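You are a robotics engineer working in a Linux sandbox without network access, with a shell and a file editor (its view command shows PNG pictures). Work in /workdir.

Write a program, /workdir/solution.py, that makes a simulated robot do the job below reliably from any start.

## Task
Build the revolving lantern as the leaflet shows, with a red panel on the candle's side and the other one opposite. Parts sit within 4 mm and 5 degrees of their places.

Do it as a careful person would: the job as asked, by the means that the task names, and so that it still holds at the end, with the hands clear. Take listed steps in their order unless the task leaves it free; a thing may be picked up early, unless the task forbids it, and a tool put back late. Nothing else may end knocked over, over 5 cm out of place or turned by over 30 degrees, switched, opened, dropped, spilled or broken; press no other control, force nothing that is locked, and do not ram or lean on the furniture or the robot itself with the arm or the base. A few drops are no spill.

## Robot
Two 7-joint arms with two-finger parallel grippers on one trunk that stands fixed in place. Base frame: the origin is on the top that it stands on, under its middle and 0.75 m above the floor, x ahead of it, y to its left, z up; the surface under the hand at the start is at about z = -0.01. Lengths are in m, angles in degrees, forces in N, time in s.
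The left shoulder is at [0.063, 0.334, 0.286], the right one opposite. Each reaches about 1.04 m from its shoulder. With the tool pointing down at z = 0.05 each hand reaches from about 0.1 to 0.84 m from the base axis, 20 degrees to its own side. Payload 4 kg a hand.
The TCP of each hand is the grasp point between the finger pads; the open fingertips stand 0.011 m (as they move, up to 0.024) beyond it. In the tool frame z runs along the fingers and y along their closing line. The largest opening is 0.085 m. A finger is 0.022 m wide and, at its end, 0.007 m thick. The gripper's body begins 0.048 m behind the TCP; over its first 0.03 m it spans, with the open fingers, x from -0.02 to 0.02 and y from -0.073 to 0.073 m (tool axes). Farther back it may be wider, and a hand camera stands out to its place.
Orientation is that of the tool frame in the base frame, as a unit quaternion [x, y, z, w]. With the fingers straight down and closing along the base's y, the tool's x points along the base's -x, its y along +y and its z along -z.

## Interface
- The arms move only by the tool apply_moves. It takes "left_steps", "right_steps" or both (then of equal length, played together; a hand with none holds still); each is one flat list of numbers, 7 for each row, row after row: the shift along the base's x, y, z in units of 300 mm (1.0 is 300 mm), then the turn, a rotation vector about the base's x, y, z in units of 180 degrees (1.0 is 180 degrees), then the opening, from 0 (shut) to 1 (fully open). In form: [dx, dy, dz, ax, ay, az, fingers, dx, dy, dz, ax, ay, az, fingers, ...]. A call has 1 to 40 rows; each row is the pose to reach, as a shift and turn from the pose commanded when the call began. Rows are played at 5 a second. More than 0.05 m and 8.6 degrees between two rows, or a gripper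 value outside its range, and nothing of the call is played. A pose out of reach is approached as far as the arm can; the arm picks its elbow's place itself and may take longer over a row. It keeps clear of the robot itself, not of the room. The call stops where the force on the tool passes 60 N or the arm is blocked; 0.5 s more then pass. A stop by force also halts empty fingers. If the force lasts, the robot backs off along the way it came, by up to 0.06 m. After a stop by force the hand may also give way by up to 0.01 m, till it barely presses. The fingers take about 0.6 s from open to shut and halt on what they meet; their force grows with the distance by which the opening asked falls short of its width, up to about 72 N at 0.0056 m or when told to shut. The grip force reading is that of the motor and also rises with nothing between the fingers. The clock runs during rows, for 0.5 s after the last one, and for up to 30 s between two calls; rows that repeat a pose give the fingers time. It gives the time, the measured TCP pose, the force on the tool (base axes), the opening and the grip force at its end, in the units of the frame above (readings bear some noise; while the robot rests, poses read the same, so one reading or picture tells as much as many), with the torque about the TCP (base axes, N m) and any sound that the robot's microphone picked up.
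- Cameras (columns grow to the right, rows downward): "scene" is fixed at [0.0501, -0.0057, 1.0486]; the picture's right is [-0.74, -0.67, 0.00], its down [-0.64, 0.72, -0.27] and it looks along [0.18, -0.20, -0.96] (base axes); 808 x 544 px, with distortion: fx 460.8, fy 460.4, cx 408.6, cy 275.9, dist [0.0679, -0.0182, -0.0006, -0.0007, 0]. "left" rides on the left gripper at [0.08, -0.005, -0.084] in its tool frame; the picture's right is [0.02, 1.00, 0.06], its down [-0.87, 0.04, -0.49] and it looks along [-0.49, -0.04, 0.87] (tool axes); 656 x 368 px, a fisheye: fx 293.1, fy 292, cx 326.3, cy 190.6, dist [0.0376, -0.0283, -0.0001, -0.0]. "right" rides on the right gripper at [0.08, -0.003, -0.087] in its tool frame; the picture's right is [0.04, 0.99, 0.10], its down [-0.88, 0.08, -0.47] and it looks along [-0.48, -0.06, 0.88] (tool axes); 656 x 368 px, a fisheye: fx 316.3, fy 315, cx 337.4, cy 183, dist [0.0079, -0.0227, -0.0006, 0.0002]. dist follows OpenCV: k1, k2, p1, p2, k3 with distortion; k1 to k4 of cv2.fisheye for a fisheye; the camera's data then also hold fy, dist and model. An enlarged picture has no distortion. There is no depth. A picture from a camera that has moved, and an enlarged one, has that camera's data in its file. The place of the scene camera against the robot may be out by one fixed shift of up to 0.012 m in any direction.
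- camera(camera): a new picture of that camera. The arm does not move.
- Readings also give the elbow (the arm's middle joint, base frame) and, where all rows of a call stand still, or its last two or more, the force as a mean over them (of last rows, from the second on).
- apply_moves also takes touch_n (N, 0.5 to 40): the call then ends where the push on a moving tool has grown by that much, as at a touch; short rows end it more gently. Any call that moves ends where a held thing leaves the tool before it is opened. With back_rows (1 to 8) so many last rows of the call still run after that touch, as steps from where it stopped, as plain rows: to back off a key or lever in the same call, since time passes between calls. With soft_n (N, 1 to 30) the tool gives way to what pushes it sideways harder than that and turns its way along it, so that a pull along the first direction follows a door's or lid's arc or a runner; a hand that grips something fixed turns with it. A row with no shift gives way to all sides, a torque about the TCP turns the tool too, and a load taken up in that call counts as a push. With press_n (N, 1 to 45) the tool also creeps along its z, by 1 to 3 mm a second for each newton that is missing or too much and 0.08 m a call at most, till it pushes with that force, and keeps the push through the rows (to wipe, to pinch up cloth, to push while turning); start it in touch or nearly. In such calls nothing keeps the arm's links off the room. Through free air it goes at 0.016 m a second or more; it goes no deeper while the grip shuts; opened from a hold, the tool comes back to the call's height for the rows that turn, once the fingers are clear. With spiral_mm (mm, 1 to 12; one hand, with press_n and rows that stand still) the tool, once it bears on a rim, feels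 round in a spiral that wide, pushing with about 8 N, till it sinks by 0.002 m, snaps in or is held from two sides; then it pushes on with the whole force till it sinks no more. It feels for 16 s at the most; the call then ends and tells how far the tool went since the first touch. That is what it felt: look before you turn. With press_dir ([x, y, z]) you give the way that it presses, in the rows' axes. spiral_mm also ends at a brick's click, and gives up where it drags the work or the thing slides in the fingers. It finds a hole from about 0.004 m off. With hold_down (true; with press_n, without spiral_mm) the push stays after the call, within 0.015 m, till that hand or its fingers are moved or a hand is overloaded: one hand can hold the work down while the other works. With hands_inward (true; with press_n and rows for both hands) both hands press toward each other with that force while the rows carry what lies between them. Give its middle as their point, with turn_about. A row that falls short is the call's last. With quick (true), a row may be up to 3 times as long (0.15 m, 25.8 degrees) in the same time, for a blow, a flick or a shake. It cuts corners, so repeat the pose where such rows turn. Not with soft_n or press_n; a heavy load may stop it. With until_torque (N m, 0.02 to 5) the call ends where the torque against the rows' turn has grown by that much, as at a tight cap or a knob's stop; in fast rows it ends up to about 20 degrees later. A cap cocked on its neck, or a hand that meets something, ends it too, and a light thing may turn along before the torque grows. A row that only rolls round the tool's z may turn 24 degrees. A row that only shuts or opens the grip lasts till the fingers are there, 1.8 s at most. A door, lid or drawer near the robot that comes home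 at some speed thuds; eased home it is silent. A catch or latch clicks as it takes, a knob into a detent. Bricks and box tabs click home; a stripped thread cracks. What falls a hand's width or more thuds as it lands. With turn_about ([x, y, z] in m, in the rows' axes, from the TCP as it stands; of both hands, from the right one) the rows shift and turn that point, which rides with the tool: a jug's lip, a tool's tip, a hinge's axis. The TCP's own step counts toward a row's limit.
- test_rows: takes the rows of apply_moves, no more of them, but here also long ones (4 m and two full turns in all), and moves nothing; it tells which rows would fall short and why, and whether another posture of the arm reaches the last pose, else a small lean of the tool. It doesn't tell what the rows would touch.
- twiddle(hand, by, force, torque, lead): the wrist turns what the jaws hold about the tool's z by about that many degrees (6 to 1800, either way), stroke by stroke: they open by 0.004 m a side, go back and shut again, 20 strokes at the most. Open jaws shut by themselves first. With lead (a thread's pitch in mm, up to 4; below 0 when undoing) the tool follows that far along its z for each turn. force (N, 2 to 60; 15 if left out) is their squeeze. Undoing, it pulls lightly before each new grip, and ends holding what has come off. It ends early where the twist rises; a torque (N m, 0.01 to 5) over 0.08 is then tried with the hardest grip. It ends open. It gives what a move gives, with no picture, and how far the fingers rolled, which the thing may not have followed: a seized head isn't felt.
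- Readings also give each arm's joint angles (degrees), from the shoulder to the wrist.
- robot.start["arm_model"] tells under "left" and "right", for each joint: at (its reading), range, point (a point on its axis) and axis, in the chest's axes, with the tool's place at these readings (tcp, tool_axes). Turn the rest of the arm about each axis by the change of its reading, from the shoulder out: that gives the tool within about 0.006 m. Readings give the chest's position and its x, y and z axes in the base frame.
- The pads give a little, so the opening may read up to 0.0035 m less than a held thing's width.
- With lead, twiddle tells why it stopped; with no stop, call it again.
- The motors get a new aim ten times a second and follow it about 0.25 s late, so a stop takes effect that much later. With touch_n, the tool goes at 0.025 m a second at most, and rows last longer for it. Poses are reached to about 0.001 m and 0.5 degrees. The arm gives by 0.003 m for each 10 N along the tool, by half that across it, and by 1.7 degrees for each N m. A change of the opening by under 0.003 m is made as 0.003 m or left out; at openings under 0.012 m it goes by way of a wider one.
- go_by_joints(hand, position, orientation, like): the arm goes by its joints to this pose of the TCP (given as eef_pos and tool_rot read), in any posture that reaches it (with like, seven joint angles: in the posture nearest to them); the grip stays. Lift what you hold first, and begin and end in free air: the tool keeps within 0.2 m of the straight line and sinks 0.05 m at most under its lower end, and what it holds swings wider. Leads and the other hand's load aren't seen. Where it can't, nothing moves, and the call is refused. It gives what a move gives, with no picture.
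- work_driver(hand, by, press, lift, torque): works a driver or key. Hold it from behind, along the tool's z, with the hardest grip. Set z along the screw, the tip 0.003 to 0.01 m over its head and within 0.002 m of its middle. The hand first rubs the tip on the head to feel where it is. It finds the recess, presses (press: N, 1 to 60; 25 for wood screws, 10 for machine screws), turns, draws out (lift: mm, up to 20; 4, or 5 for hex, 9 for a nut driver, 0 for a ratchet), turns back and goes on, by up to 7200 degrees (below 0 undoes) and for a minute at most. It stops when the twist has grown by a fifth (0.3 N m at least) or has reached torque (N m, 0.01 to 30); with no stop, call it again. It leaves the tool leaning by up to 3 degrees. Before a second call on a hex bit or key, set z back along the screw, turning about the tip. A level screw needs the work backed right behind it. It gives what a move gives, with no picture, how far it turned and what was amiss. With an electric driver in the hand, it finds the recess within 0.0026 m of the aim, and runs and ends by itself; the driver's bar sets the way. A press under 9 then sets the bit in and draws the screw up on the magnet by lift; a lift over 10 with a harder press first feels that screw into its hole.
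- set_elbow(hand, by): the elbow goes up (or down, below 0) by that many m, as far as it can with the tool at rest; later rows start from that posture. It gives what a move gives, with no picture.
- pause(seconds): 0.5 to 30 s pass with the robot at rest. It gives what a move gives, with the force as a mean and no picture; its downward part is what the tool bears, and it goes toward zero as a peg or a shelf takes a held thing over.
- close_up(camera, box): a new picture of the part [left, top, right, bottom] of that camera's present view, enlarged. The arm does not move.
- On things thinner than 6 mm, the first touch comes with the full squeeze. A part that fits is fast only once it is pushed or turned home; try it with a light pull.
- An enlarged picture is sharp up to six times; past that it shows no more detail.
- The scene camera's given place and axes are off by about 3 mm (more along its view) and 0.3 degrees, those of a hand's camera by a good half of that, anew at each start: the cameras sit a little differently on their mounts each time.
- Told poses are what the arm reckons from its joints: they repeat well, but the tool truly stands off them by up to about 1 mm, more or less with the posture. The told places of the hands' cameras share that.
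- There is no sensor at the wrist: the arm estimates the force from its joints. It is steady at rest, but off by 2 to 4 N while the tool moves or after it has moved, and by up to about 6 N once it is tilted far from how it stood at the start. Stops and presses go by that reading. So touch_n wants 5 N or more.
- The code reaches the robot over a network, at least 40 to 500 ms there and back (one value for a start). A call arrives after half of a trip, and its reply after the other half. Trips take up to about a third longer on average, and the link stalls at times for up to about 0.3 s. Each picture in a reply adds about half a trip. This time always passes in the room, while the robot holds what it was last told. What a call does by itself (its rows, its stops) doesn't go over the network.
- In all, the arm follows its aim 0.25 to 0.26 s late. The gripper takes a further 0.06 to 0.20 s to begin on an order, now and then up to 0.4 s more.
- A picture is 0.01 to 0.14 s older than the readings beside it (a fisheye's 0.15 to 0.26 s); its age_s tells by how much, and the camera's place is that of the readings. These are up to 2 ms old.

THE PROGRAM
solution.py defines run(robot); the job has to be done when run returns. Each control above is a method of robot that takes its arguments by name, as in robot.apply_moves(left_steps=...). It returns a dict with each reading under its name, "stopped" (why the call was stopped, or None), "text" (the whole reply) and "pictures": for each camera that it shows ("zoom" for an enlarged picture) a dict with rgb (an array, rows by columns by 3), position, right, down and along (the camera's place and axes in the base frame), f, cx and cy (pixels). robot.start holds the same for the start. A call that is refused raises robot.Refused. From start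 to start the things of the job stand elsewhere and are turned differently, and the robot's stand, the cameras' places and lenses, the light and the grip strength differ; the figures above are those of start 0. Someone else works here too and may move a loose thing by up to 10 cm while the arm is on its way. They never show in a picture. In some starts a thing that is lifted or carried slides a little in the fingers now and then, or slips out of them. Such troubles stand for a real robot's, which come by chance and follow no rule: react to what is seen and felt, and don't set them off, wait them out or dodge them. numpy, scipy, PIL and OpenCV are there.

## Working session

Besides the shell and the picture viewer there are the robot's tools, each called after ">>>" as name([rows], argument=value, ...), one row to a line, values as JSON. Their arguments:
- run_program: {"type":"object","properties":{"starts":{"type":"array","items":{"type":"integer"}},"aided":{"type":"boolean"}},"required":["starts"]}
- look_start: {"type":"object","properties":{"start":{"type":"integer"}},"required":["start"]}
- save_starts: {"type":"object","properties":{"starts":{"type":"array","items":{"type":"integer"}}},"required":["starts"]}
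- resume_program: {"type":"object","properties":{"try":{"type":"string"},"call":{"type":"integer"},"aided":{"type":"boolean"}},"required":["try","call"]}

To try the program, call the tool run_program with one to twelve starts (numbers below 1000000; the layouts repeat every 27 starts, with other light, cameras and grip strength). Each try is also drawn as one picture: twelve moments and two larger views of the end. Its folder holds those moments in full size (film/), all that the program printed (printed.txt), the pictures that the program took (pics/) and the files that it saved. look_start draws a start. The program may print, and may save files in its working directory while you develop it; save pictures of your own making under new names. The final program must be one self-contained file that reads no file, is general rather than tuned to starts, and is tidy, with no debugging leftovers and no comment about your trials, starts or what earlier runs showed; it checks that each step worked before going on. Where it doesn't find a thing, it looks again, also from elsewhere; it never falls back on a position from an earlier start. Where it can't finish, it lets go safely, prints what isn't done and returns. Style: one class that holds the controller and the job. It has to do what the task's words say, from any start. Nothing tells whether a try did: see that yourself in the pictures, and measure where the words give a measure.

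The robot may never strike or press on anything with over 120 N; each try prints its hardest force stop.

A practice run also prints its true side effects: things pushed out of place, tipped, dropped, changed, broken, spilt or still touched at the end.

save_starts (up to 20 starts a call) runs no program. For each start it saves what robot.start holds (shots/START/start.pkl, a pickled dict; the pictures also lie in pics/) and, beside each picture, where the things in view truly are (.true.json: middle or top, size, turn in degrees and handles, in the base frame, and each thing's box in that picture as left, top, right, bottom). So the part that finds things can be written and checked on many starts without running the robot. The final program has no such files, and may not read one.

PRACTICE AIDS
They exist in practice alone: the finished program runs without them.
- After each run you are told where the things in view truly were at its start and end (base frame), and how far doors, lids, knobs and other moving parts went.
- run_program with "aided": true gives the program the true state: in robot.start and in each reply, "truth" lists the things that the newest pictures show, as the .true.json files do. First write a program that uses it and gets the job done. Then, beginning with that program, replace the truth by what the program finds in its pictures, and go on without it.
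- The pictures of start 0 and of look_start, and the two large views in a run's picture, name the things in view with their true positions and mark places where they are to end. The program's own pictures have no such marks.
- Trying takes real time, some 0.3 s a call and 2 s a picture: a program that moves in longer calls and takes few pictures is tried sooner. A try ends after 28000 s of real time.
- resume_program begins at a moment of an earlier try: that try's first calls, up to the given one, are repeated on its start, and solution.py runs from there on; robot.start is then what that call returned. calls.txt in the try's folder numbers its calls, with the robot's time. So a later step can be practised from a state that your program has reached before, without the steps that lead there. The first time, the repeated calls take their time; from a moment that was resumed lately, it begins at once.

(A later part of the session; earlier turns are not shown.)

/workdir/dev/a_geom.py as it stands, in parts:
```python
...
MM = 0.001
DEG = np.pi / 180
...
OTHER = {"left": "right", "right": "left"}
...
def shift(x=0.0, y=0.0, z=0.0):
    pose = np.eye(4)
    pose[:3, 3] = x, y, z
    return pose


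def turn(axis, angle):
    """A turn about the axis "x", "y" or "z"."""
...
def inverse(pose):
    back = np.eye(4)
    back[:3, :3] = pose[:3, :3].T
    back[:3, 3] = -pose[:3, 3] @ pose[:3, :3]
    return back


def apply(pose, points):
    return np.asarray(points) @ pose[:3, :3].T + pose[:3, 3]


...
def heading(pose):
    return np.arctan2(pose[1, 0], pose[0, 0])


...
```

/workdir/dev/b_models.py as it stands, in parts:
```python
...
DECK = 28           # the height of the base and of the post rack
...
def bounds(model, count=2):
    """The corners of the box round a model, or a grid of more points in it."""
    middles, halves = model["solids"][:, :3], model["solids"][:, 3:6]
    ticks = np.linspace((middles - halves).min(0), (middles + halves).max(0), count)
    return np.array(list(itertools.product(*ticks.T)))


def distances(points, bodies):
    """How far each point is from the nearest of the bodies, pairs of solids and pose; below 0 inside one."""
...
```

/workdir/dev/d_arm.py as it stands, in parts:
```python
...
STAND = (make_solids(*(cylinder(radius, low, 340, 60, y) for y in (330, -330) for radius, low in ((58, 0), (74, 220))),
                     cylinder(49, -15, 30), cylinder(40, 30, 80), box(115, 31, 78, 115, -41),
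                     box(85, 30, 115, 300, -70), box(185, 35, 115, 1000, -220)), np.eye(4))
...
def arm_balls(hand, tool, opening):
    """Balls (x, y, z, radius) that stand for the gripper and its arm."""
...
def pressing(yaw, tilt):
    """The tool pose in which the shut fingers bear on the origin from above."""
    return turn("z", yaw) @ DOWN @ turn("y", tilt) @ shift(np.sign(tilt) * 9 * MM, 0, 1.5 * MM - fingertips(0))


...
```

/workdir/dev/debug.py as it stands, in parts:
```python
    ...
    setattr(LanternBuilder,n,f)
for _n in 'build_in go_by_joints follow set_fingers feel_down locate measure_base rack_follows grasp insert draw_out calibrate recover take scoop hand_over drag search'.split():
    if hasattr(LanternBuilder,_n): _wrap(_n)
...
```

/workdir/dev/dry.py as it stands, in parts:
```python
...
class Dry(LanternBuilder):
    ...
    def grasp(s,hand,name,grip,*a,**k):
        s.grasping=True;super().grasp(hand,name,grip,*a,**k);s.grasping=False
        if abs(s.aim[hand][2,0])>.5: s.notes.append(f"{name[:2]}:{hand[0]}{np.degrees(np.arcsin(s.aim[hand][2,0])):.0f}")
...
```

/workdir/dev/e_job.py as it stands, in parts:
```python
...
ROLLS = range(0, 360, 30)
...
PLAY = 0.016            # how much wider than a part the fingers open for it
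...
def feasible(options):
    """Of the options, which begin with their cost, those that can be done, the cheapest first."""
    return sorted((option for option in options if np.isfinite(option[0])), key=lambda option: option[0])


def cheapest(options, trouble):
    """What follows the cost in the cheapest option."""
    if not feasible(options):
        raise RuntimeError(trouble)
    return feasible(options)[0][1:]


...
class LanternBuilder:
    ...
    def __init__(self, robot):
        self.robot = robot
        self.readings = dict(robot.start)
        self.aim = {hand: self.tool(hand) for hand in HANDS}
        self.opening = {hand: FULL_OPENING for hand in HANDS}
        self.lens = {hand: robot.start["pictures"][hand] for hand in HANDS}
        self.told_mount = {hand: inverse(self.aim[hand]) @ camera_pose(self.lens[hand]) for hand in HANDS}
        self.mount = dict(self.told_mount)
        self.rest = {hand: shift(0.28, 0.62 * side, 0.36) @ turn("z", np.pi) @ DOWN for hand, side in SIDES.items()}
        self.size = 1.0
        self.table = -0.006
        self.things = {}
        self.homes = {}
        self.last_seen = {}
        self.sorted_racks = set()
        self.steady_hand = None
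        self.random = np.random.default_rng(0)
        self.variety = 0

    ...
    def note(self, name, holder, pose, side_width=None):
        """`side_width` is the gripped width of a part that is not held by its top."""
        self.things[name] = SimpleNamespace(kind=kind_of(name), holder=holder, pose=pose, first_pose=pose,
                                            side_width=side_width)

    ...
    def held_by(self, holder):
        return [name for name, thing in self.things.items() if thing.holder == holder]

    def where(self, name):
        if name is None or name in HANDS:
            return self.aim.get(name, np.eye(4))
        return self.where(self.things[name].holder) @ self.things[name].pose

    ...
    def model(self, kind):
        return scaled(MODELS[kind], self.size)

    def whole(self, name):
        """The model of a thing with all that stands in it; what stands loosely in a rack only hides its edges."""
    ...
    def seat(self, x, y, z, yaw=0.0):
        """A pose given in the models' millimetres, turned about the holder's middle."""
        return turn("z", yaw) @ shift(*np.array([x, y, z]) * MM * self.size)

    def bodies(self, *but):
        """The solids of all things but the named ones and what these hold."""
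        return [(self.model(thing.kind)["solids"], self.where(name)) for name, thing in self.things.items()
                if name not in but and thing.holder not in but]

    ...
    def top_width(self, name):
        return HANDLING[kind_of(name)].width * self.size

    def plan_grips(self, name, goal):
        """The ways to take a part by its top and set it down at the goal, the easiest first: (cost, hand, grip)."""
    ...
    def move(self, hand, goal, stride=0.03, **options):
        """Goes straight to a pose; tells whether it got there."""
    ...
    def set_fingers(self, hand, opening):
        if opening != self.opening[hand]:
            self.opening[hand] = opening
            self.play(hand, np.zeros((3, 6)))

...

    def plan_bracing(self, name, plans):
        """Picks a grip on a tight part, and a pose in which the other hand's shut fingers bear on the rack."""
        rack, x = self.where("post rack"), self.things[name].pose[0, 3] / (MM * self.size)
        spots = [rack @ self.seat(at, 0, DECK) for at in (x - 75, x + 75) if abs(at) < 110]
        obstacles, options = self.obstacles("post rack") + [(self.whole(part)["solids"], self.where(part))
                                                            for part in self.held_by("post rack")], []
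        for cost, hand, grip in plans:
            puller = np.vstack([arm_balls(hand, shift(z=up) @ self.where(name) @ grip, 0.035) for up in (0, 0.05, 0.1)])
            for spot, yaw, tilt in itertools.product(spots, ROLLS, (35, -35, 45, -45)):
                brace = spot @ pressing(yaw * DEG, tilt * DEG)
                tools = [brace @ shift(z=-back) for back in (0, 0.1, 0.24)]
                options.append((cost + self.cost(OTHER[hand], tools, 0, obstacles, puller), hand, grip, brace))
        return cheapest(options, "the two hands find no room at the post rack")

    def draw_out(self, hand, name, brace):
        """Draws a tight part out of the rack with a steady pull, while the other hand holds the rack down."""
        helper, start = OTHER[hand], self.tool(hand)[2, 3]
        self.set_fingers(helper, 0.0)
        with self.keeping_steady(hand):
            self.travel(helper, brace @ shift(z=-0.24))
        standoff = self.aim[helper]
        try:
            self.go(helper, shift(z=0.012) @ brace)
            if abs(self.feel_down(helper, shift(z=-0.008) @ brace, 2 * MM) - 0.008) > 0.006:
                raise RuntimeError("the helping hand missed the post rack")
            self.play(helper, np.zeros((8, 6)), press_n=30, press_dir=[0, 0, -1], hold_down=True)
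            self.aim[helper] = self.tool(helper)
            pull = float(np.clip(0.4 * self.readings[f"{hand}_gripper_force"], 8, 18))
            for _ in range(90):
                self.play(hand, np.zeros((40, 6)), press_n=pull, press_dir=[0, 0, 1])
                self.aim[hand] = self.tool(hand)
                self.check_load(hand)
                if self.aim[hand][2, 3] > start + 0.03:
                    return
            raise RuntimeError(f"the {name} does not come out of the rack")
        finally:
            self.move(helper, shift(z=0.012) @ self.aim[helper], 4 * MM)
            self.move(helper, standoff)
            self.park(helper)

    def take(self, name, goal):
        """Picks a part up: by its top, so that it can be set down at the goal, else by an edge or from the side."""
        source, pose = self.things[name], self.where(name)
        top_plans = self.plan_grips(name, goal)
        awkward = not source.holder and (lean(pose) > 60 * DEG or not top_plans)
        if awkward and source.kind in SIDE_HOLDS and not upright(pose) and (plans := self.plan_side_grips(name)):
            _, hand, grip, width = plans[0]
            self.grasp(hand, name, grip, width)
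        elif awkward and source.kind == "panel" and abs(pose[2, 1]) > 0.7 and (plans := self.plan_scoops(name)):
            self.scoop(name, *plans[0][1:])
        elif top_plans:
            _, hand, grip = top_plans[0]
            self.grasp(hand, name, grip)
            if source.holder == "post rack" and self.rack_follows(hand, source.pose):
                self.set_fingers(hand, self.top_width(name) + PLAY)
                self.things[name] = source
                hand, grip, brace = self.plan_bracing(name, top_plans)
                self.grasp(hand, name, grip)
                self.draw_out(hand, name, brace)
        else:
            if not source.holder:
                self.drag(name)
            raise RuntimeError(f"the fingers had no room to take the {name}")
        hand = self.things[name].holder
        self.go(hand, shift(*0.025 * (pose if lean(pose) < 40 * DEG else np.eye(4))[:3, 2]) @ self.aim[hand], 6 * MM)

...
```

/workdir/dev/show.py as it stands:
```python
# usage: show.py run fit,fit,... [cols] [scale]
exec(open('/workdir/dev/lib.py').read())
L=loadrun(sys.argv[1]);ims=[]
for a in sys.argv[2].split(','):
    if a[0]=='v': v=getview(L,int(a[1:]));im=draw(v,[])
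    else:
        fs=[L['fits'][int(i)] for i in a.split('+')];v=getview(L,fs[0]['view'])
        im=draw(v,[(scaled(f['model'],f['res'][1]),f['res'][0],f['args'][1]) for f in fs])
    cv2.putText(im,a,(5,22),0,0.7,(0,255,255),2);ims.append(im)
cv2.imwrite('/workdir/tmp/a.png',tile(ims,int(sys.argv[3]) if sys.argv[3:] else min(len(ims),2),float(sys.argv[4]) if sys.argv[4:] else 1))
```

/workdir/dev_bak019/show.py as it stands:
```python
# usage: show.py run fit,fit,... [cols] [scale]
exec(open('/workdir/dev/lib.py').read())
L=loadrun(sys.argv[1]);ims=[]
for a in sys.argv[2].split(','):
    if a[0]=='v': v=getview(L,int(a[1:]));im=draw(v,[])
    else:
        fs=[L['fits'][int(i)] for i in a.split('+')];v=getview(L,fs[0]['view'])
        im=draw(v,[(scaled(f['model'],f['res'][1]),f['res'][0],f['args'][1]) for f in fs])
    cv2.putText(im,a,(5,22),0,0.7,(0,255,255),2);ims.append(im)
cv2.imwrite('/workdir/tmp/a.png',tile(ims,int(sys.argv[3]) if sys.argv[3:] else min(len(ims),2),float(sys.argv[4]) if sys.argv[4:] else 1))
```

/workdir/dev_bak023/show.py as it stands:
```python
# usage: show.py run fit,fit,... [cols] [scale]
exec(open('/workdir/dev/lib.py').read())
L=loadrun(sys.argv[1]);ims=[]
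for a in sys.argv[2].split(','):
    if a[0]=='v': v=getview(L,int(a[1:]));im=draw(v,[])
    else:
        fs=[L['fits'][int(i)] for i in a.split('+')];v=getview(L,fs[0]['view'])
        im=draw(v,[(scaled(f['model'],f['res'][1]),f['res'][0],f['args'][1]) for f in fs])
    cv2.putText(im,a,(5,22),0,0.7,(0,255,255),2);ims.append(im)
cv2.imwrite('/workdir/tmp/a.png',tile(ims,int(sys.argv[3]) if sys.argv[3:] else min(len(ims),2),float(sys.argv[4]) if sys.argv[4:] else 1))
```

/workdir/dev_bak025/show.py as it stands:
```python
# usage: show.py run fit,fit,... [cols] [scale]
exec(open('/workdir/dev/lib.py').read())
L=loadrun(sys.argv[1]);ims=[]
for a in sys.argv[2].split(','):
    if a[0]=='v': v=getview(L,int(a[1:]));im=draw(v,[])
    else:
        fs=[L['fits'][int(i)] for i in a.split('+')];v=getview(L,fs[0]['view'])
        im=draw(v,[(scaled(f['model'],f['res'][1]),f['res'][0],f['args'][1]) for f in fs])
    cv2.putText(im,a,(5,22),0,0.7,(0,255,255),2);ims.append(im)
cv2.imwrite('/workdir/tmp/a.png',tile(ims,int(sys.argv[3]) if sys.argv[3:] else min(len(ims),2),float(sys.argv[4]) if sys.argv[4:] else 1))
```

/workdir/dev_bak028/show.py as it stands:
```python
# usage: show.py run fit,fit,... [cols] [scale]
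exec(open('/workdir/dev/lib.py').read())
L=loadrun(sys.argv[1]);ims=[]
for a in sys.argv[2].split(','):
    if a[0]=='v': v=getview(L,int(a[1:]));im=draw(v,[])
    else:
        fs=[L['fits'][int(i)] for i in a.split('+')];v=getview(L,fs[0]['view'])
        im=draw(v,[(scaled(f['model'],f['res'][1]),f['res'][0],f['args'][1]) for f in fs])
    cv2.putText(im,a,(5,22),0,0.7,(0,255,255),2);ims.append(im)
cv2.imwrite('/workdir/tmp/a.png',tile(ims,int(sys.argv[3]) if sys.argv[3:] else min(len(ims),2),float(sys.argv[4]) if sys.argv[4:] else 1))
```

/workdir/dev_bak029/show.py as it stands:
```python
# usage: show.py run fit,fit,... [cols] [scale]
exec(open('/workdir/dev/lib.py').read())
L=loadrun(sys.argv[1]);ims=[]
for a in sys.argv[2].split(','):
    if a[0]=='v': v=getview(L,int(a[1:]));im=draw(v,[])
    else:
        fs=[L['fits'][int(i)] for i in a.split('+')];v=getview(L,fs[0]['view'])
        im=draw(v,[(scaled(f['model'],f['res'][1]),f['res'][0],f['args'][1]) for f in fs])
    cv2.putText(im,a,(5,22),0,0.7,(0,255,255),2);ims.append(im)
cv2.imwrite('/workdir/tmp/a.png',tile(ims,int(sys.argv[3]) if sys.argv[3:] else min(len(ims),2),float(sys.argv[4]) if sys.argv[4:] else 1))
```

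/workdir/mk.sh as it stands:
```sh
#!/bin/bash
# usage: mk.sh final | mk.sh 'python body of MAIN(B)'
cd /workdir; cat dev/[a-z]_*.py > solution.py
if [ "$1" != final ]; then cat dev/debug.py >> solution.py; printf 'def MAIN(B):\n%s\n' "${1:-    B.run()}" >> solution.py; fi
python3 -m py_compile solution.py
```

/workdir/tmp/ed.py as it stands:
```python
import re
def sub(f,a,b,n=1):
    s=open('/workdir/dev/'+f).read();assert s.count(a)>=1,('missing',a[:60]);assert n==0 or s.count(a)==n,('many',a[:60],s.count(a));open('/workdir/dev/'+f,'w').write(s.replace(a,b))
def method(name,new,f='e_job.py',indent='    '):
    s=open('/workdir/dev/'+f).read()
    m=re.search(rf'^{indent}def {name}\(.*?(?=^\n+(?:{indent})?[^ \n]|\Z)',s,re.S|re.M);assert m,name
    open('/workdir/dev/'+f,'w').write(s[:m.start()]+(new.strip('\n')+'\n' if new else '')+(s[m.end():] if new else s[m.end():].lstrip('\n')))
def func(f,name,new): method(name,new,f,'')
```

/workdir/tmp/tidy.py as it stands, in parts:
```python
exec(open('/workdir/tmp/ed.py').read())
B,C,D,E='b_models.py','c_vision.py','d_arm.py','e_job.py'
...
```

```bash
cd /workdir && export OMP_NUM_THREADS=1 OPENBLAS_NUM_THREADS=1 && python3 - <<'EOF'
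exec(open('/workdir/tmp/ed.py').read())
E='e_job.py'
method('plan_bracing','''
    def plan_pulls(self, name, goal):
        """The ways to grip a tight part while the other hand bears on the rack: (cost, hand, grip, brace)."""
        rack, x = self.where("post rack"), self.things[name].pose[0, 3] / (MM * self.size)
        spots = [rack @ self.seat(at, 0, DECK) for at in (x - 75, x + 75) if abs(at) < 110]
        obstacles, options = self.obstacles("post rack") + [(self.whole(part)["solids"], self.where(part))
                                                            for part in self.held_by("post rack")], []
        for cost, hand, grip in self.plan_grips(name, goal):
            puller = np.vstack([arm_balls(hand, shift(z=up) @ self.where(name) @ grip, 0.035) for up in (0, 0.05, 0.1)])
            for spot, yaw, tilt in itertools.product(spots, ROLLS, (35, -35, 45, -45)):
                brace = spot @ pressing(yaw * DEG, tilt * DEG)
                tools = [brace @ shift(z=-back) for back in (0, 0.1, 0.24)]
                options.append((cost + self.cost(OTHER[hand], tools, 0, obstacles, puller), hand, grip, brace))
        return feasible(options)

    def make_room(self, hand, name, goal):
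        """Slides the post rack by the gripped tight part, a little way from its place, so that both hands get at it."""
        rack, obstacles, options = self.where("post rack"), [STAND, *self.bodies("post rack")], []
        place, grip = rack @ inverse(self.rack_offset), inverse(rack) @ self.aim[hand]
        for x, y, yaw in itertools.product((0, 0.02, -0.02), (0, 0.03, -0.03), (0, 17, -17)):
            pose = place @ shift(x, y) @ turn("z", yaw * DEG)
            if distances(apply(pose, bounds(self.model("post rack"), 9)), obstacles).min() > 0.02:
                self.note("post rack", None, pose)
                effort = self.cost(hand, [pose @ grip], self.top_width(name) + PLAY, obstacles) + 10 * np.hypot(x, y)
                options += [(effort + plan[0], pose) for plan in self.plan_pulls(name, goal)[:1]]
        self.note("post rack", None, rack)
        pose, = cheapest(options, "the post rack can't be slid to where both hands get at it")
        self.move(hand, pose @ grip, 3 * MM)
        pose = self.aim[hand] @ inverse(grip)
        self.note("post rack", None, shift(*pose[:2, 3], rack[2, 3]) @ turn("z", heading(pose)))
        self.rack_offset = inverse(place) @ self.where("post rack")

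    def take_tight(self, hand, name, goal):
        """Takes a part that this hand has gripped and found tight in the post rack."""
        try:
            if self.variety or not self.plan_pulls(name, goal):
                self.make_room(hand, name, goal)
        finally:
            self.set_fingers(hand, self.top_width(name) + PLAY)
        hand, grip, brace = cheapest(self.plan_pulls(name, goal), "the two hands find no room at the post rack")
        self.grasp(hand, name, grip)
        self.draw_out(hand, name, brace)
''')
sub(E,'''                self.set_fingers(hand, self.top_width(name) + PLAY)
                self.things[name] = source
                hand, grip, brace = self.plan_bracing(name, top_plans)
                self.grasp(hand, name, grip)
                self.draw_out(hand, name, brace)
''','''                self.things[name] = source
                self.take_tight(hand, name, goal)
''')
sub(E,'''        self.sorted_racks = set()
''','''        self.sorted_racks = set()
        self.rack_offset = np.eye(4)
''')
# keep take_tight after draw_out
s=open('dev/'+E).read();a=s.index('    def take_tight');b=s.index('    def draw_out');c=s.index('    def take(self')
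open('dev/'+E,'w').write(s[:a]+s[b:c]+s[a:b]+s[c:])
sub('debug.py','draw_out calibrate','draw_out make_room calibrate')
EOF
awk 'length>120' dev/[a-z]_*.py; (python3 dev/dry.py 23 1 & python3 dev/dry.py 25 1; wait); ./mk.sh
```

```text
25 sp:l-36 J[110  12 118  -6] po:r36 J[ 74  14 295   6] 42
23 J[108  11 147   0] po:r36 J[ 71  11 190  25] 55
```

>>> run_program(starts=[23,50,77,52,79], aided=true)

```text
start 23: the program ran to its end; ended at 973 s after 473 calls; force stops 0; side effects: none; picture: runs/033_start23/film.png
truly, at the start (base frame, m): 
truly, at the end (base frame, m): 
The lantern is built.
real 1196 cpu 145

start 50: the program ran to its end; ended at 1199 s after 595 calls; force stops 0; side effects: none; picture: runs/033_start50/film.png
truly, at the start (base frame, m): lantern base middle [0.231, 0.284, 0.012], turned -144.0 degrees; lantern post middle [0.195, 0.471, 0.068], turned 87.0 degrees; lantern post middle [0.202, 0.564, 0.068], turned 174.0 degrees; lantern post middle [0.206, 0.61, 0.068], turned -1.0 degrees; lantern post middle [0.191, 0.425, 0.068], turned 175.0 degrees; spindle middle [0.199, 0.517, 0.043], turned 117.0 degrees; short candle middle [0.115, 0.559, 0.009], turned -117.0 degrees; fish drum middle [0.3, 0.499, 0.02], turned 43.0 degrees; red panel middle [0.148, 0.021, 0.049], turned -73.0 degrees; yellow panel middle [0.183, 0.031, 0.049], turned -73.0 degrees; yellow panel middle [0.219, 0.042, 0.049], turned -73.0 degrees; red panel middle [0.257, 0.054, 0.049], turned -73.0 degrees; lantern crown middle [0.266, -0.179, 0.013], turned -54.0 degrees; leaflet middle [0.503, 0.202, 0.118], turned -66.0 degrees; panel rack middle [0.202, 0.037, 0.006], turned -73.0 degrees; mosquito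 coil box middle [0.647, 0.624, 0.058], turned -89.0 degrees
truly, at the end (base frame, m): 
the drum is not where it was; trying again
the right hand did not get where it was sent; trying again
the right hand did not get where it was sent; trying again
the right hand did not get where it was sent; trying again
the right hand did not get where it was sent; trying again
the post 4 does not stand in the base; trying again
The lantern is built.
real 1538 cpu 216

start 77: the program ran to its end; ended at 1717 s after 843 calls; force stops 0; side effects: none; picture: runs/033_start77/film.png
truly, at the start (base frame, m): 
truly, at the end (base frame, m): 
the right hand did not get where it was sent; trying again
the right hand did not get where it was sent; trying again
the post 4 did not come to bear in its seat; trying again
the post 4 did not come to bear in its seat; trying again
the post 4 did not come to bear in its seat; trying again
the post 4 did not come to bear in its seat; trying again
the post 4 does not stand in the base; trying again
The lantern is built.
real 2107 cpu 209

start 52: the program ran to its end; ended at 946 s after 441 calls; force stops 0; side effects: none; picture: runs/033_start52/film.png
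truly, at the start (base frame, m): lantern base middle [0.336, 0.252, 0.018], turned 101.0 degrees; lantern post middle [0.215, 0.592, 0.076], turned 83.0 degrees; lantern post middle [0.211, 0.544, 0.076], turned 177.0 degrees; lantern post middle [0.208, 0.496, 0.076], turned 83.0 degrees; lantern post middle [0.204, 0.448, 0.076], turned -7.0 degrees; spindle middle [0.2, 0.4, 0.05], turned 49.0 degrees; short candle middle [0.258, 0.697, 0.015], turned -105.0 degrees; fish drum middle [0.384, 0.407, 0.026], turned -7.0 degrees; red panel middle [0.169, 0.063, 0.056], turned -89.0 degrees; yellow panel middle [0.13, 0.062, 0.056], turned -89.0 degrees; yellow panel middle [0.092, 0.061, 0.056], turned -89.0 degrees; red panel middle [0.209, 0.063, 0.056], turned -89.0 degrees; lantern crown middle [0.334, -0.189, 0.019], turned 48.0 degrees; post rack middle [0.208, 0.496, 0.013], turned -94.0 degrees; panel rack middle [0.151, 0.062, 0.011], turned -89.0 degrees; leaflet middle [0.57, 0.276, 0.137], turned -99.0 degrees
truly, at the end (base frame, m): lantern base middle [0.335, 0.252, 0.018], turned 101.0 degrees; lantern post middle [0.292, 0.189, 0.076], turned -79.0 degrees; lantern post middle [0.398, 0.209, 0.076], turned 101.0 degrees; lantern post middle [0.272, 0.295, 0.076], turned 11.0 degrees; lantern post middle [0.378, 0.315, 0.076], turned 11.0 degrees; spindle middle [0.335, 0.251, 0.05], turned -60.0 degrees; short candle middle [0.355, 0.256, 0.042], turned 116.0 degrees; fish drum middle [0.335, 0.252, 0.083], turned -106.0 degrees; red panel middle [0.388, 0.262, 0.079], turned -79.0 degrees; yellow panel middle [0.326, 0.305, 0.079], turned 10.0 degrees; yellow panel middle [0.346, 0.199, 0.079], turned 11.0 degrees; red panel middle [0.282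, 0.242, 0.079], turned -79.0 degrees; lantern crown middle [0.335, 0.253, 0.152], turned 11.0 degrees; post rack middle [0.207, 0.495, 0.013], turned -94.0 degrees
the drum is not where it was; trying again
The lantern is built.
real 1124 cpu 155

start 79: the program ran to its end; ended at 752 s after 409 calls; force stops 0; side effects: none; picture: runs/033_start79/film.png
truly, at the start (base frame, m): lantern base middle [0.336, 0.252, 0.018], turned 101.0 degrees; lantern post middle [0.215, 0.592, 0.076], turned 84.0 degrees; lantern post middle [0.211, 0.544, 0.076], turned 177.0 degrees; lantern post middle [0.208, 0.496, 0.076], turned 83.0 degrees; lantern post middle [0.204, 0.448, 0.076], turned -7.0 degrees; spindle middle [0.2, 0.4, 0.05], turned 49.0 degrees; short candle middle [0.258, 0.697, 0.015], turned -105.0 degrees; fish drum middle [0.384, 0.407, 0.026], turned -7.0 degrees; red panel middle [0.169, 0.063, 0.056], turned -89.0 degrees; yellow panel middle [0.13, 0.062, 0.056], turned -89.0 degrees; yellow panel middle [0.092, 0.061, 0.056], turned -89.0 degrees; red panel middle [0.209, 0.063, 0.056], turned -89.0 degrees; lantern crown middle [0.334, -0.189, 0.019], turned 48.0 degrees; stack of craft paper middle [0.591, 0.661, 0.006], turned -43.0 degrees; panel rack middle [0.151, 0.062, 0.011], turned -89.0 degrees; post rack middle [0.208, 0.496, 0.013], turned -94.0 degrees
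truly, at the end (base frame, m): lantern base middle [0.336, 0.252, 0.018], turned 101.0 degrees; lantern post middle [0.294, 0.189, 0.076], turned 11.0 degrees; lantern post middle [0.399, 0.209, 0.076], turned 101.0 degrees; lantern post middle [0.273, 0.294, 0.076], turned 12.0 degrees; lantern post middle [0.379, 0.315, 0.076], turned 11.0 degrees; spindle middle [0.336, 0.252, 0.05], turned -42.0 degrees; short candle middle [0.355, 0.256, 0.042], turned 116.0 degrees; fish drum middle [0.336, 0.252, 0.083], turned -56.0 degrees; red panel middle [0.389, 0.263, 0.079], turned -79.0 degrees; yellow panel middle [0.326, 0.305, 0.079], turned 11.0 degrees; yellow panel middle [0.347, 0.198, 0.079], turned 11.0 degrees; red panel middle [0.283, 0.242, 0.079], turned -79.0 degrees; lantern crown middle [0.337, 0.253, 0.152], turned 11.0 degrees; post rack middle [0.207, 0.495, 0.013], turned -95.0 degrees
The lantern is built.
real 920 cpu 128
```

```bash
cd /workdir && python3 dev/sum.py '033*' | sed 's/|.*| po4/| po4/; s/| \(ye\|re\)pa.*//' | cut -c1-1500; awk '/===== post 4/,/===== (red|yel)/' runs/033_start50/log.txt | grep -v "fit#\|TEXT\|as much as" | cut -c1-190 | head -70
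```

```text
033_start23 972.9 s0.9285 z-0.0055 | po4@236 mov(efit#192 2.7 -0.1 0.1 r0.3) STOP@553.2 the arm was blocked; the comman STOP@562.4 the arm was blocked; the comman STOP@580.2 the arm was blocked; the comman STOP@598.1 the arm was blocked; the comman drawn low(held#195 0.44) low(held#198 0.44) r21.4 r3.1 
033_start50 1199.3 s0.9295 z-0.0062 | po4@263 STOP@561.3 the arm was blocked; the comman STOP@570.4 the arm was blocked; the comman STOP@579.4 the arm was blocked; the comman STOP@597.0 the arm was blocked; the comman STOP@606.1 the arm was blocked; the comman STOP@615.1 the arm was blocked; the comman STOP@624.2 the arm was blocked; the comman STOP@633.2 the arm was blocked; the comman STOP@642.3 the arm was blocked; the comman STOP@651.3 the arm was blocked; the comman STOP@660.4 the arm was blocked; the comman STOP@669.4 the arm was blocked; the comman drawn !the right hand did not get where it was sent low(held#197 0.32) low(held#201 0.45) mov(held#201 0.3 0.1 2.7 r0.0) r8.0 !the post 4 does not stand in the base S#2(0.65 90 90 [-1 1 -1]) S#3(0.82 90 90 [-0 -1 -0]) HAND_ r1.2 
033_start52 945.7 s0.9598 z-0.0008 | po4@259 l0.6 
033_start77 1716.7 s0.9298 z-0.0060 | po4@232 STOP@560.3 the arm was blocked; the comman STOP@578.4 the arm was blocked; the comman STOP@596.5 the arm was blocked; the comman STOP@614.7 the arm was blocked; the comman STOP@632.9 the arm was blocked; the comman STOP@642.2 the arm was blocked; the comman STOP@660.4 the arm was blocked; the comman STOP@669.7 the arm was blocked; the comman STOP@679.1 the arm was blocked; the comman STOP@688.4 the arm was blocked; the comman drawn !the right hand did not get where it was sent low(held#197 0.34) mov(held#197 0.4 -0.7 -3.5 r0.4) low(held#200 0.32) mov(held#200 -0.2 0.4 -11.3 r0.0) r14.0 r13.9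 r14.3 r14.0 r14.1 r13.7 r13.1 r13.4 r13.1 r13.0 r12.8 r13.0 r12.7 r12.8 r12.4 r12.7 r12.5 r12.4 r12.4 !the post 4 did not come to bear in its seat low(held#202 0.34) low(held#206 0.38) mov(held#206 -0.2 0.2 -13.7 r0.0) r15.6 r15.3 r15.3 r15.2 r15.4 r15.4 r15.0 r15.0 r15.3 r14.7 r14.9 r14.3 r14.7 r14.4 r14.4 r14.2 r14.5 r14.2 r13.8 !the post 4 did not come to bear in its seat low(held#209 0.36) mov(held#209 -0.1 0.2 -10.4 r0.3) low(held#212 0.39) mov(held#212 -0.2 0.4 -8.5 r0.0) r14.2 r13.9 r14.2 r13.9 r13.7 r14.1 r13.8 r14.0 r13.7 r13.7 r13.8 r14.0 r13.6 r13.3 r13.6 r13.1 r13.5 r13.3 r13.0 !the post 4 did not come to bear in its seat low(held#215 0.37) mov(held#215 -0.1 -0. -13.5 r0.1) low(held#218 0.34) mov(held#218 -0.2 0.3 -10.9 r0.1) r15.5 r15.5 r15.2 r15.3 r14.8 r15.2 r14.8 r15.2 r14.9 r14.5 r14.5 r14.2 r14.5 r14.2 r13.2 r13.1 r12.9 r13.1
033_start79 752.4 s0.9635 z-0.0014 | po4@228 l0.2 
 470.8 ===== post 4 call 263 real 557
 470.8   set_fingers left 0.0327 -> None w 0.0328 g 0.0 F [-0.7, -1.0, -0.8] e [ 0.1  0.3  0.4 -0.2  0.  -0.1]
 477.5   go_by_joints left <194.8 425.0 217.3 y-4.4 t-12.0> -> None q [-22.7, -5.2, 1.7, 131.2, 6.6, 64.4, 25.2] dq 2
 487.1   feel_down left <193.6 424.1 125.6 y-4.8 t-11.8> -> 0.0001 w 0.0328 g 0.1 F [-0.1, 0.7, 0.1] e [ 0.   0.2  0.1 -0.1  0.3  0. ]
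 488.6   set_fingers left 0.0000 -> None w 0.0168 g 46.0 F [0.0, 0.4, 0.5] e [ 0.   0.1  0.2 -0.1  0.3  0. ]
 488.6   grasp left post 4 <0.0 2.9 105.4 y90.0 t-12.0> -> None 
 493.2   feel_down left <193.6 424.1 125.6 y-4.8 t-11.8> 0.0020 -> 0.0002 w 0.0168 g 46.2 F [-0.6, 0.1, -0.6] e [ 0.  -0.4  0.2  0.1 -0.1  0. ]
 493.2   rack_follows left <93.0 0.0 26.0 y0.0 t0.0> -> True 
 515.0   make_room left post 4 <243.4 356.2 19.9 y126.0 t0.0> -> None 
 516.3   set_fingers left 0.0327 -> None w 0.0328 g 0.2 F [-1.1, 0.8, -0.1] e [ 0.   0.   0.6  0.1  0.2 -0.2]
 519.4   set_fingers right 0.0327 -> None w 0.0328 g 0.1 F [0.4, 1.8, -1.0] e [-0.2  0.  -0.5 -0.1  0.2  0.2]
 523.7   go_by_joints left <280.0 620.0 360.0 y-0.0 t-0.0> -> None q [-52.0, 7.1, 1.2, 89.2, -0.1, 83.8, 53.2] dq 1
 529.8   go_by_joints right <220.5 416.6 213.2 y102.3 t36.0> -> None q [70.1, 47.1, -1.3, 63.0, -25.8, 41.4, 46.8] dq 2
 539.2   feel_down right <220.0 416.7 125.6 y102.3 t36.0> -> -0.0004 w 0.0328 g 0.1 F [0.3, 0.7, -0.8] e [ 0.1  0.1 -0.4  0.1 -0.  -0.1]
 540.8   set_fingers right 0.0000 -> None w 0.0168 g 45.7 F [0.1, 0.5, -0.7] e [ 0.1  0.1 -0.2  0.1 -0.1  0.1]
 540.8   grasp right post 4 <9.2 0.0 105.6 y180.0 t36.0> -> None 
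 542.3   set_fingers left 0.0000 -> None w 0.0 g 36.8 F [-1.9, 0.0, 0.0] e [0.  0.4 0.2 0.  0.1 0.1]
 549.8   go_by_joints left <173.4 607.4 285.9 y81.7 t-21.6> -> None q [-69.3, 16.4, 3.4, 95.3, -4.3, 89.8, -8.3] dq 3
 554.9   go_by_joints left <107.4 599.6 240.0 y132.3 t-35.0> -> None q [-98.2, 21.2, 3.0, 104.7, -18.3, 85.4, -24.4] dq 3
 554.9   follow left . -> None q [-98.2, 21.2, 3.0, 104.7, -18.3, 85.4, -24.4] dq 3
 559.2   feel_down left <200.0 497.7 35.4 y132.3 t-35.0> 0.0020 -> 0.0110 w 0.0 g 36.1 F [-1.8, -0.2, 0.9] e [ 0.1  0.3  0.   0.1  0.1 -0. ]
 561.3   STOP apply_moves stopped in row 40 (right hand): the arm was blocked; the commanded pose is now the measured one
 570.4   STOP apply_moves stopped in row 40 (right hand): the arm was blocked; the commanded pose is now the measured one
 579.4   STOP apply_moves stopped in row 40 (right hand): the arm was blocked; the commanded pose is now the measured one
 597.0   STOP apply_moves stopped in row 40 (right hand): the arm was blocked; the commanded pose is now the measured one
 606.1   STOP apply_moves stopped in row 40 (right hand): the arm was blocked; the commanded pose is now the measured one
 615.1   STOP apply_moves stopped in row 40 (right hand): the arm was blocked; the commanded pose is now the measured one
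 624.2   STOP apply_moves stopped in row 40 (right hand): the arm was blocked; the commanded pose is now the measured one
 633.2   STOP apply_moves stopped in row 40 (right hand): the arm was blocked; the commanded pose is now the measured one
 642.3   STOP apply_moves stopped in row 40 (right hand): the arm was blocked; the commanded pose is now the measured one
 651.3   STOP apply_moves stopped in row 40 (right hand): the arm was blocked; the commanded pose is now the measured one
 660.4   STOP apply_moves stopped in row 40 (right hand): the arm was blocked; the commanded pose is now the measured one
 669.4   STOP apply_moves stopped in row 40 (right hand): the arm was blocked; the commanded pose is now the measured one
 700.3   go_by_joints left <212.7 616.4 338.8 y23.3 t-6.2> -> None q [-58.4, 5.9, 0.2, 94.8, 3.7, 84.6, 34.9] dq 0
 702.0   follow left . -> None q [-56.0, 7.3, -3.5, 88.9, 0.4, 84.0, 52.4] dq 4
 702.0   draw_out right post 4 <200.0 497.7 43.4 y132.3 t-35.0> -> None 
 703.6   take post 4 <243.4 356.2 19.9 y126.0 t0.0> -> None 
 705.5  ! insert the right hand did not get where it was sent
 707.1  ! insert the right hand did not get where it was sent
 709.1  ! insert the right hand did not get where it was sent
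 710.9  ! insert the right hand did not get where it was sent
 717.4   follow right . -> None q [41.4, 33.5, -9.9, 69.4, -31.4, 71.3, 85.5] dq 10
 730.3   feel_down right <248.3 348.9 121.9 y126.2 t36.0> 0.0025 -> 0.0115 w 0.0168 g 45.9 F [1.5, 1.4, -0.5] e [ 0.8  0.4  0.   0.4  0.3 -0.1]
 732.0   feel_down right <248.3 348.9 121.9 y126.2 t36.0> 0.0015 -> 0.0115 w 0.0168 g 46.0 F [1.5, 0.6, -1.2] e [1.2 0.2 0.  0.3 0.5 0. ]
 733.5   set_fingers right 0.0327 -> None w 0.0328 g 0.1 F [0.4, 0.9, -1.7] e [ 0.1  0.2 -0.3  0.3 -0.1  0. ]
 735.9  ! insert the post 4 does not stand in the base
 744.0   go_by_joints right <280.0 -620.0 360.0 y-0.0 t-0.0> -> None q [-49.9, 7.0, 3.5, 89.3, -0.3, 83.9, 53.4] dq 4
 745.5   go_by_joints left <246.7 551.9 295.7 y-16.7 t-4.2> -> None q [-50.3, 7.4, 0.3, 102.1, -0.3, 81.9, 67.0] dq 0
 749.7   go_by_joints left <278.1 383.3 279.0 y-48.0 t13.9> -> None q [-37.2, 5.8, -2.2, 112.3, -15.2, 83.7, 90.6] dq 2
 754.9   go_by_joints left <280.0 620.0 360.0 y-0.0 t-0.0> -> None q [-49.1, 7.0, 4.6, 89.2, -0.6, 83.9, 53.6] dq 5
 756.7   set_fingers left 0.0850 -> None w 0.0848 g 0.1 F [-0.5, -0.7, 0.8] e [ 0.3  0.3 -0.3  0.   0.1  0.1]
 758.4   set_fingers right 0.0850 -> None w 0.0853 g 0.2 F [0.2, 1.6, -1.0] e [ 0.1  0.2 -0.6  0.   0.2  0. ]
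 761.0   go_by_joints left <168.3 474.4 310.3 y16.2 t13.7> -> None q [-80.8, -5.6, 6.7, 118.3, -19.1, 87.7, 78.4] dq 7
 766.1   go_by_joints left <372.2 409.6 310.3 y-83.8 t13.7> -> None q [-21.4, 22.5, -1.7, 84.3, -5.7, 100.4, 107.0] dq 2
 771.0   go_by_joints left <268.9 245.1 320.9 y-156.8 t2.3> -> None q [28.7, 2.7, -6.0, 105.0, 9.2, 91.0, 121.3] dq 6
 772.0    stray#2 v62 post 4 merit 0.65 lean 90 90 [-1.  1. -1.]
 788.6   go_by_joints left <248.8 537.2 212.8 y-43.8 t35.2> -> None q [-72.0, 23.8, 1.6, 109.1, -23.5, 79.3, 133.1] dq 2
 793.1   go_by_joints left <355.0 465.2 216.3 y-56.8 t2.3> -> None q [-29.8, 23.4, -1.7, 98.8, -3.5, 78.5, 86.4] dq 2
 796.9   go_by_joints left <315.7 377.4 217.2 y-129.1 t-6.0> -> None q [1.6, 4.5, -1.7, 121.8, 13.7, 60.6, 117.7] dq 2
 798.0    stray#3 v65 post 4 merit 0.82 lean 90 90 [-0. -1. -0.]
 798.0   recover post 4 <52.1 -52.1 26.0 y0.0 t0.0> -> None 
 810.4   set_fingers left 0.0327 -> None w 0.0328 g 0.1 F [-0.9, 2.0, 0.7] e [ 0.1 -0.1  0.1  0.1  0.1  0.1]
 814.8   go_by_joints left <310.3 405.2 217.3 y-52.4 t-12.0> -> None q [0.4, 4.9, 5.9, 121.1, 11.1, 61.0, 51.8] dq 6
 824.5   feel_down left <304.2 414.3 23.2 y-52.4 t-11.5> -> 0.0001 w 0.0328 g 0.1 F [-1.0, 0.5, 1.1] e [ 0.3  0.1  0.1  0.2 -0.   0.1]
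 826.1   set_fingers left 0.0000 -> None w 0.0168 g 45.4 F [-1.0, 0.3, 1.0] e [ 0.3  0.1  0.1  0.2 -0.   0.1]
 826.1   grasp left post 4 <0.0 19.7 54.4 y-90.0 t78.0> 0.0167 -> None 
 827.6   take post 4 <242.9 354.5 19.9 y126.0 t0.0> -> None 
 841.1   go_by_joints left <420.0 0.0 323.8 y-115.0 t51.0> -> None q [13.5, 27.4, 0.1, 89.3, -50.3, 81.7, 117.9] dq 0
 841.1   follow left . -> None q [13.5, 27.4, 0.1, 89.3, -50.3, 81.7, 117.9] dq 0
 842.9   set_fingers right 0.0327 -> None w 0.0323 g 0.2 F [0.2, 2.1, -0.4] e [ 0.1  0.2 -0.3  0.   0.2  0. ]
```

```bash
cd /workdir && python3 dev/show.py 033_start77 193,197,200,218 2 0.8; awk '/===== post 4/,/===== (red|yel)/' runs/033_start77/log.txt | grep "TEXT\|grasp\|feel_down.*> ->" | cut -c1-230 | sed -n 1,14p; for s in 23 50; do awk '/===== post 4/,/draw_out/' runs/033_start$s/log.txt | grep "TEXT" | cut -c1-200 | tail -8; done
```

```text
 477.2   feel_down left <193.2 424.3 125.4 y-4.9 t-12.2> -> -0.0001 w 0.0328 g 0.0 F [2.8, -1.1, 0.6] e [ 0.   0.4 -0.1 -0.1 -0.2  0.1]
 479.0   grasp left post 4 <-0.0 -2.9 105.4 y-90.0 t-12.0> -> None 
 535.0   feel_down right <220.4 418.4 125.8 y101.9 t36.1> -> -0.0004 w 0.0328 g 0.0 F [0.7, 0.9, 0.0] e [ 0.4  0.1 -0.4  0.   0.1 -0.2]
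 536.9   grasp right post 4 <-9.2 0.0 105.6 y-0.0 t36.0> -> None 
 555.5   TEXT stopped in row 8 (left hand): the force on the tool changed by as much as was asked; the commanded pose now lies on the row's line, as far along as the tool got
 560.3   TEXT stops so far: 1 / stopped in row 40 (right hand): the arm was blocked; the commanded pose is now the measured one
 569.6   TEXT stops so far: 1
 578.4   TEXT stops so far: 2 / stopped in row 40 (right hand): the arm was blocked; the commanded pose is now the measured one
 587.7   TEXT stops so far: 2
 596.5   TEXT stops so far: 3 / stopped in row 40 (right hand): the arm was blocked; the commanded pose is now the measured one
 605.9   TEXT stops so far: 3
 614.7   TEXT stops so far: 4 / stopped in row 40 (right hand): the arm was blocked; the commanded pose is now the measured one
 624.1   TEXT stops so far: 4
 632.9   TEXT stops so far: 5 / stopped in row 40 (right hand): the arm was blocked; the commanded pose is now the measured one
 615.9   TEXT stops so far: 4
 617.2   TEXT stops so far: 4
 619.6   TEXT stops so far: 4
 622.0   TEXT stops so far: 4
 624.1   TEXT stops so far: 4
 626.4   TEXT stops so far: 4
 628.1   TEXT stops so far: 4
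 630.2   TEXT stops so far: 4
 687.0   TEXT stops so far: 12
 688.3   TEXT stops so far: 12
 690.5   TEXT stops so far: 12
 692.7   TEXT stops so far: 12
 694.6   TEXT stops so far: 12
 696.6   TEXT stops so far: 12
 698.5   TEXT stops so far: 12
 700.3   TEXT stops so far: 12
```

View /workdir/tmp/a.png

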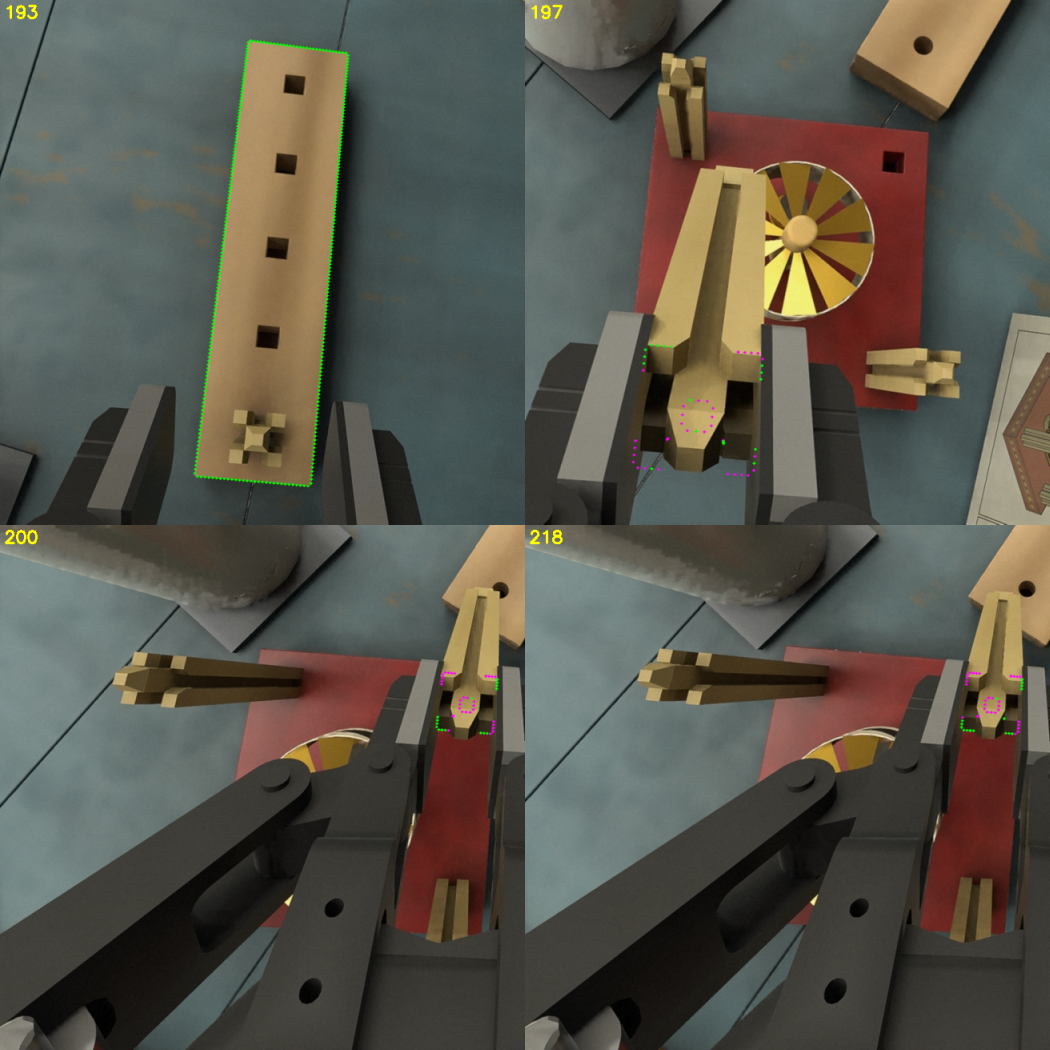

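View /workdir/runs/033_start50/film.png

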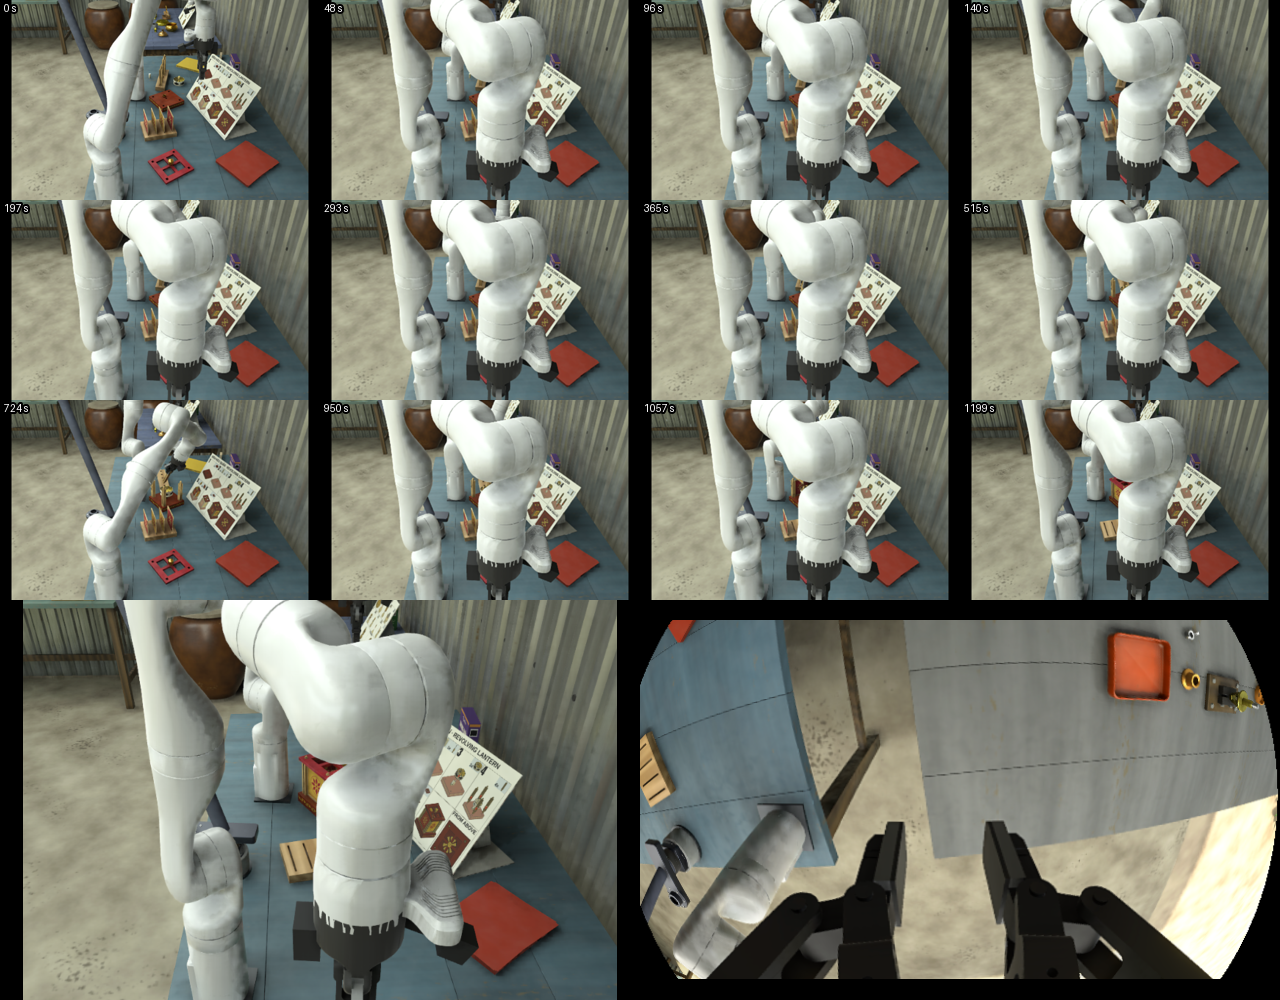

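```bash
cd /workdir && grep -h -A3 "^def MAIN" runs/*/solution.py | grep "state_\|loads" | cut -c1-200 | sort | uniq | head -5; grep -c "arm was blocked" runs/02[3-8]*/log.txt | grep -v ":0"; for f in runs/02[578]*/log.txt; do awk '/0.0020 -> 0.01/{t=$1} /draw_out/{printf "%d ", $1-t}' $f; done; echo; awk '/===== post 4/,/===== (red|yel)/' runs/033_start77/log.txt | grep -v "fit#\|TEXT\|as much as\|feel_down" | sed -n 24,34p | cut -c1-190
```

```text
    import base64,zlib;B.__dict__.update(pickle.loads(zlib.decompress(base64.b64decode(b'eJzFV3tUE1ca5xHCWxYfCEvKoe3WxrMVFSjloOm1BYsKAUoX1/WPzZmQITMlTDCTaKOt4ikU6A6uB8eiLoJPBCUeXiJawuX4YgvoKi9XK0XsER+
runs/027_start113/log.txt:2
19 27 106 241 166 255 220 240 23 39 133 326 28 168 269 
 660.4   STOP apply_moves stopped in row 40 (right hand): the arm was blocked; the commanded pose is now the measured one
 669.7   STOP apply_moves stopped in row 40 (right hand): the arm was blocked; the commanded pose is now the measured one
 679.1   STOP apply_moves stopped in row 40 (right hand): the arm was blocked; the commanded pose is now the measured one
 688.4   STOP apply_moves stopped in row 40 (right hand): the arm was blocked; the commanded pose is now the measured one
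 719.3   go_by_joints left <213.7 612.6 314.2 y50.5 t-13.4> -> None q [-60.7, 12.2, -1.1, 92.9, 2.1, 88.0, 8.6] dq 1
 723.5   follow left . -> None q [-59.8, 7.2, -7.8, 89.1, 1.0, 83.6, 51.8] dq 8
 723.5   draw_out right post 4 <198.8 498.5 43.6 y132.1 t-35.0> -> None 
 725.4   take post 4 <242.1 356.8 20.0 y125.7 t0.0> -> None 
 727.8  ! insert the right hand did not get where it was sent
 730.1  ! insert the right hand did not get where it was sent
 739.2   follow right . -> None q [49.2, 26.6, -5.9, 80.5, -35.1, 64.6, 84.4] dq 6
```

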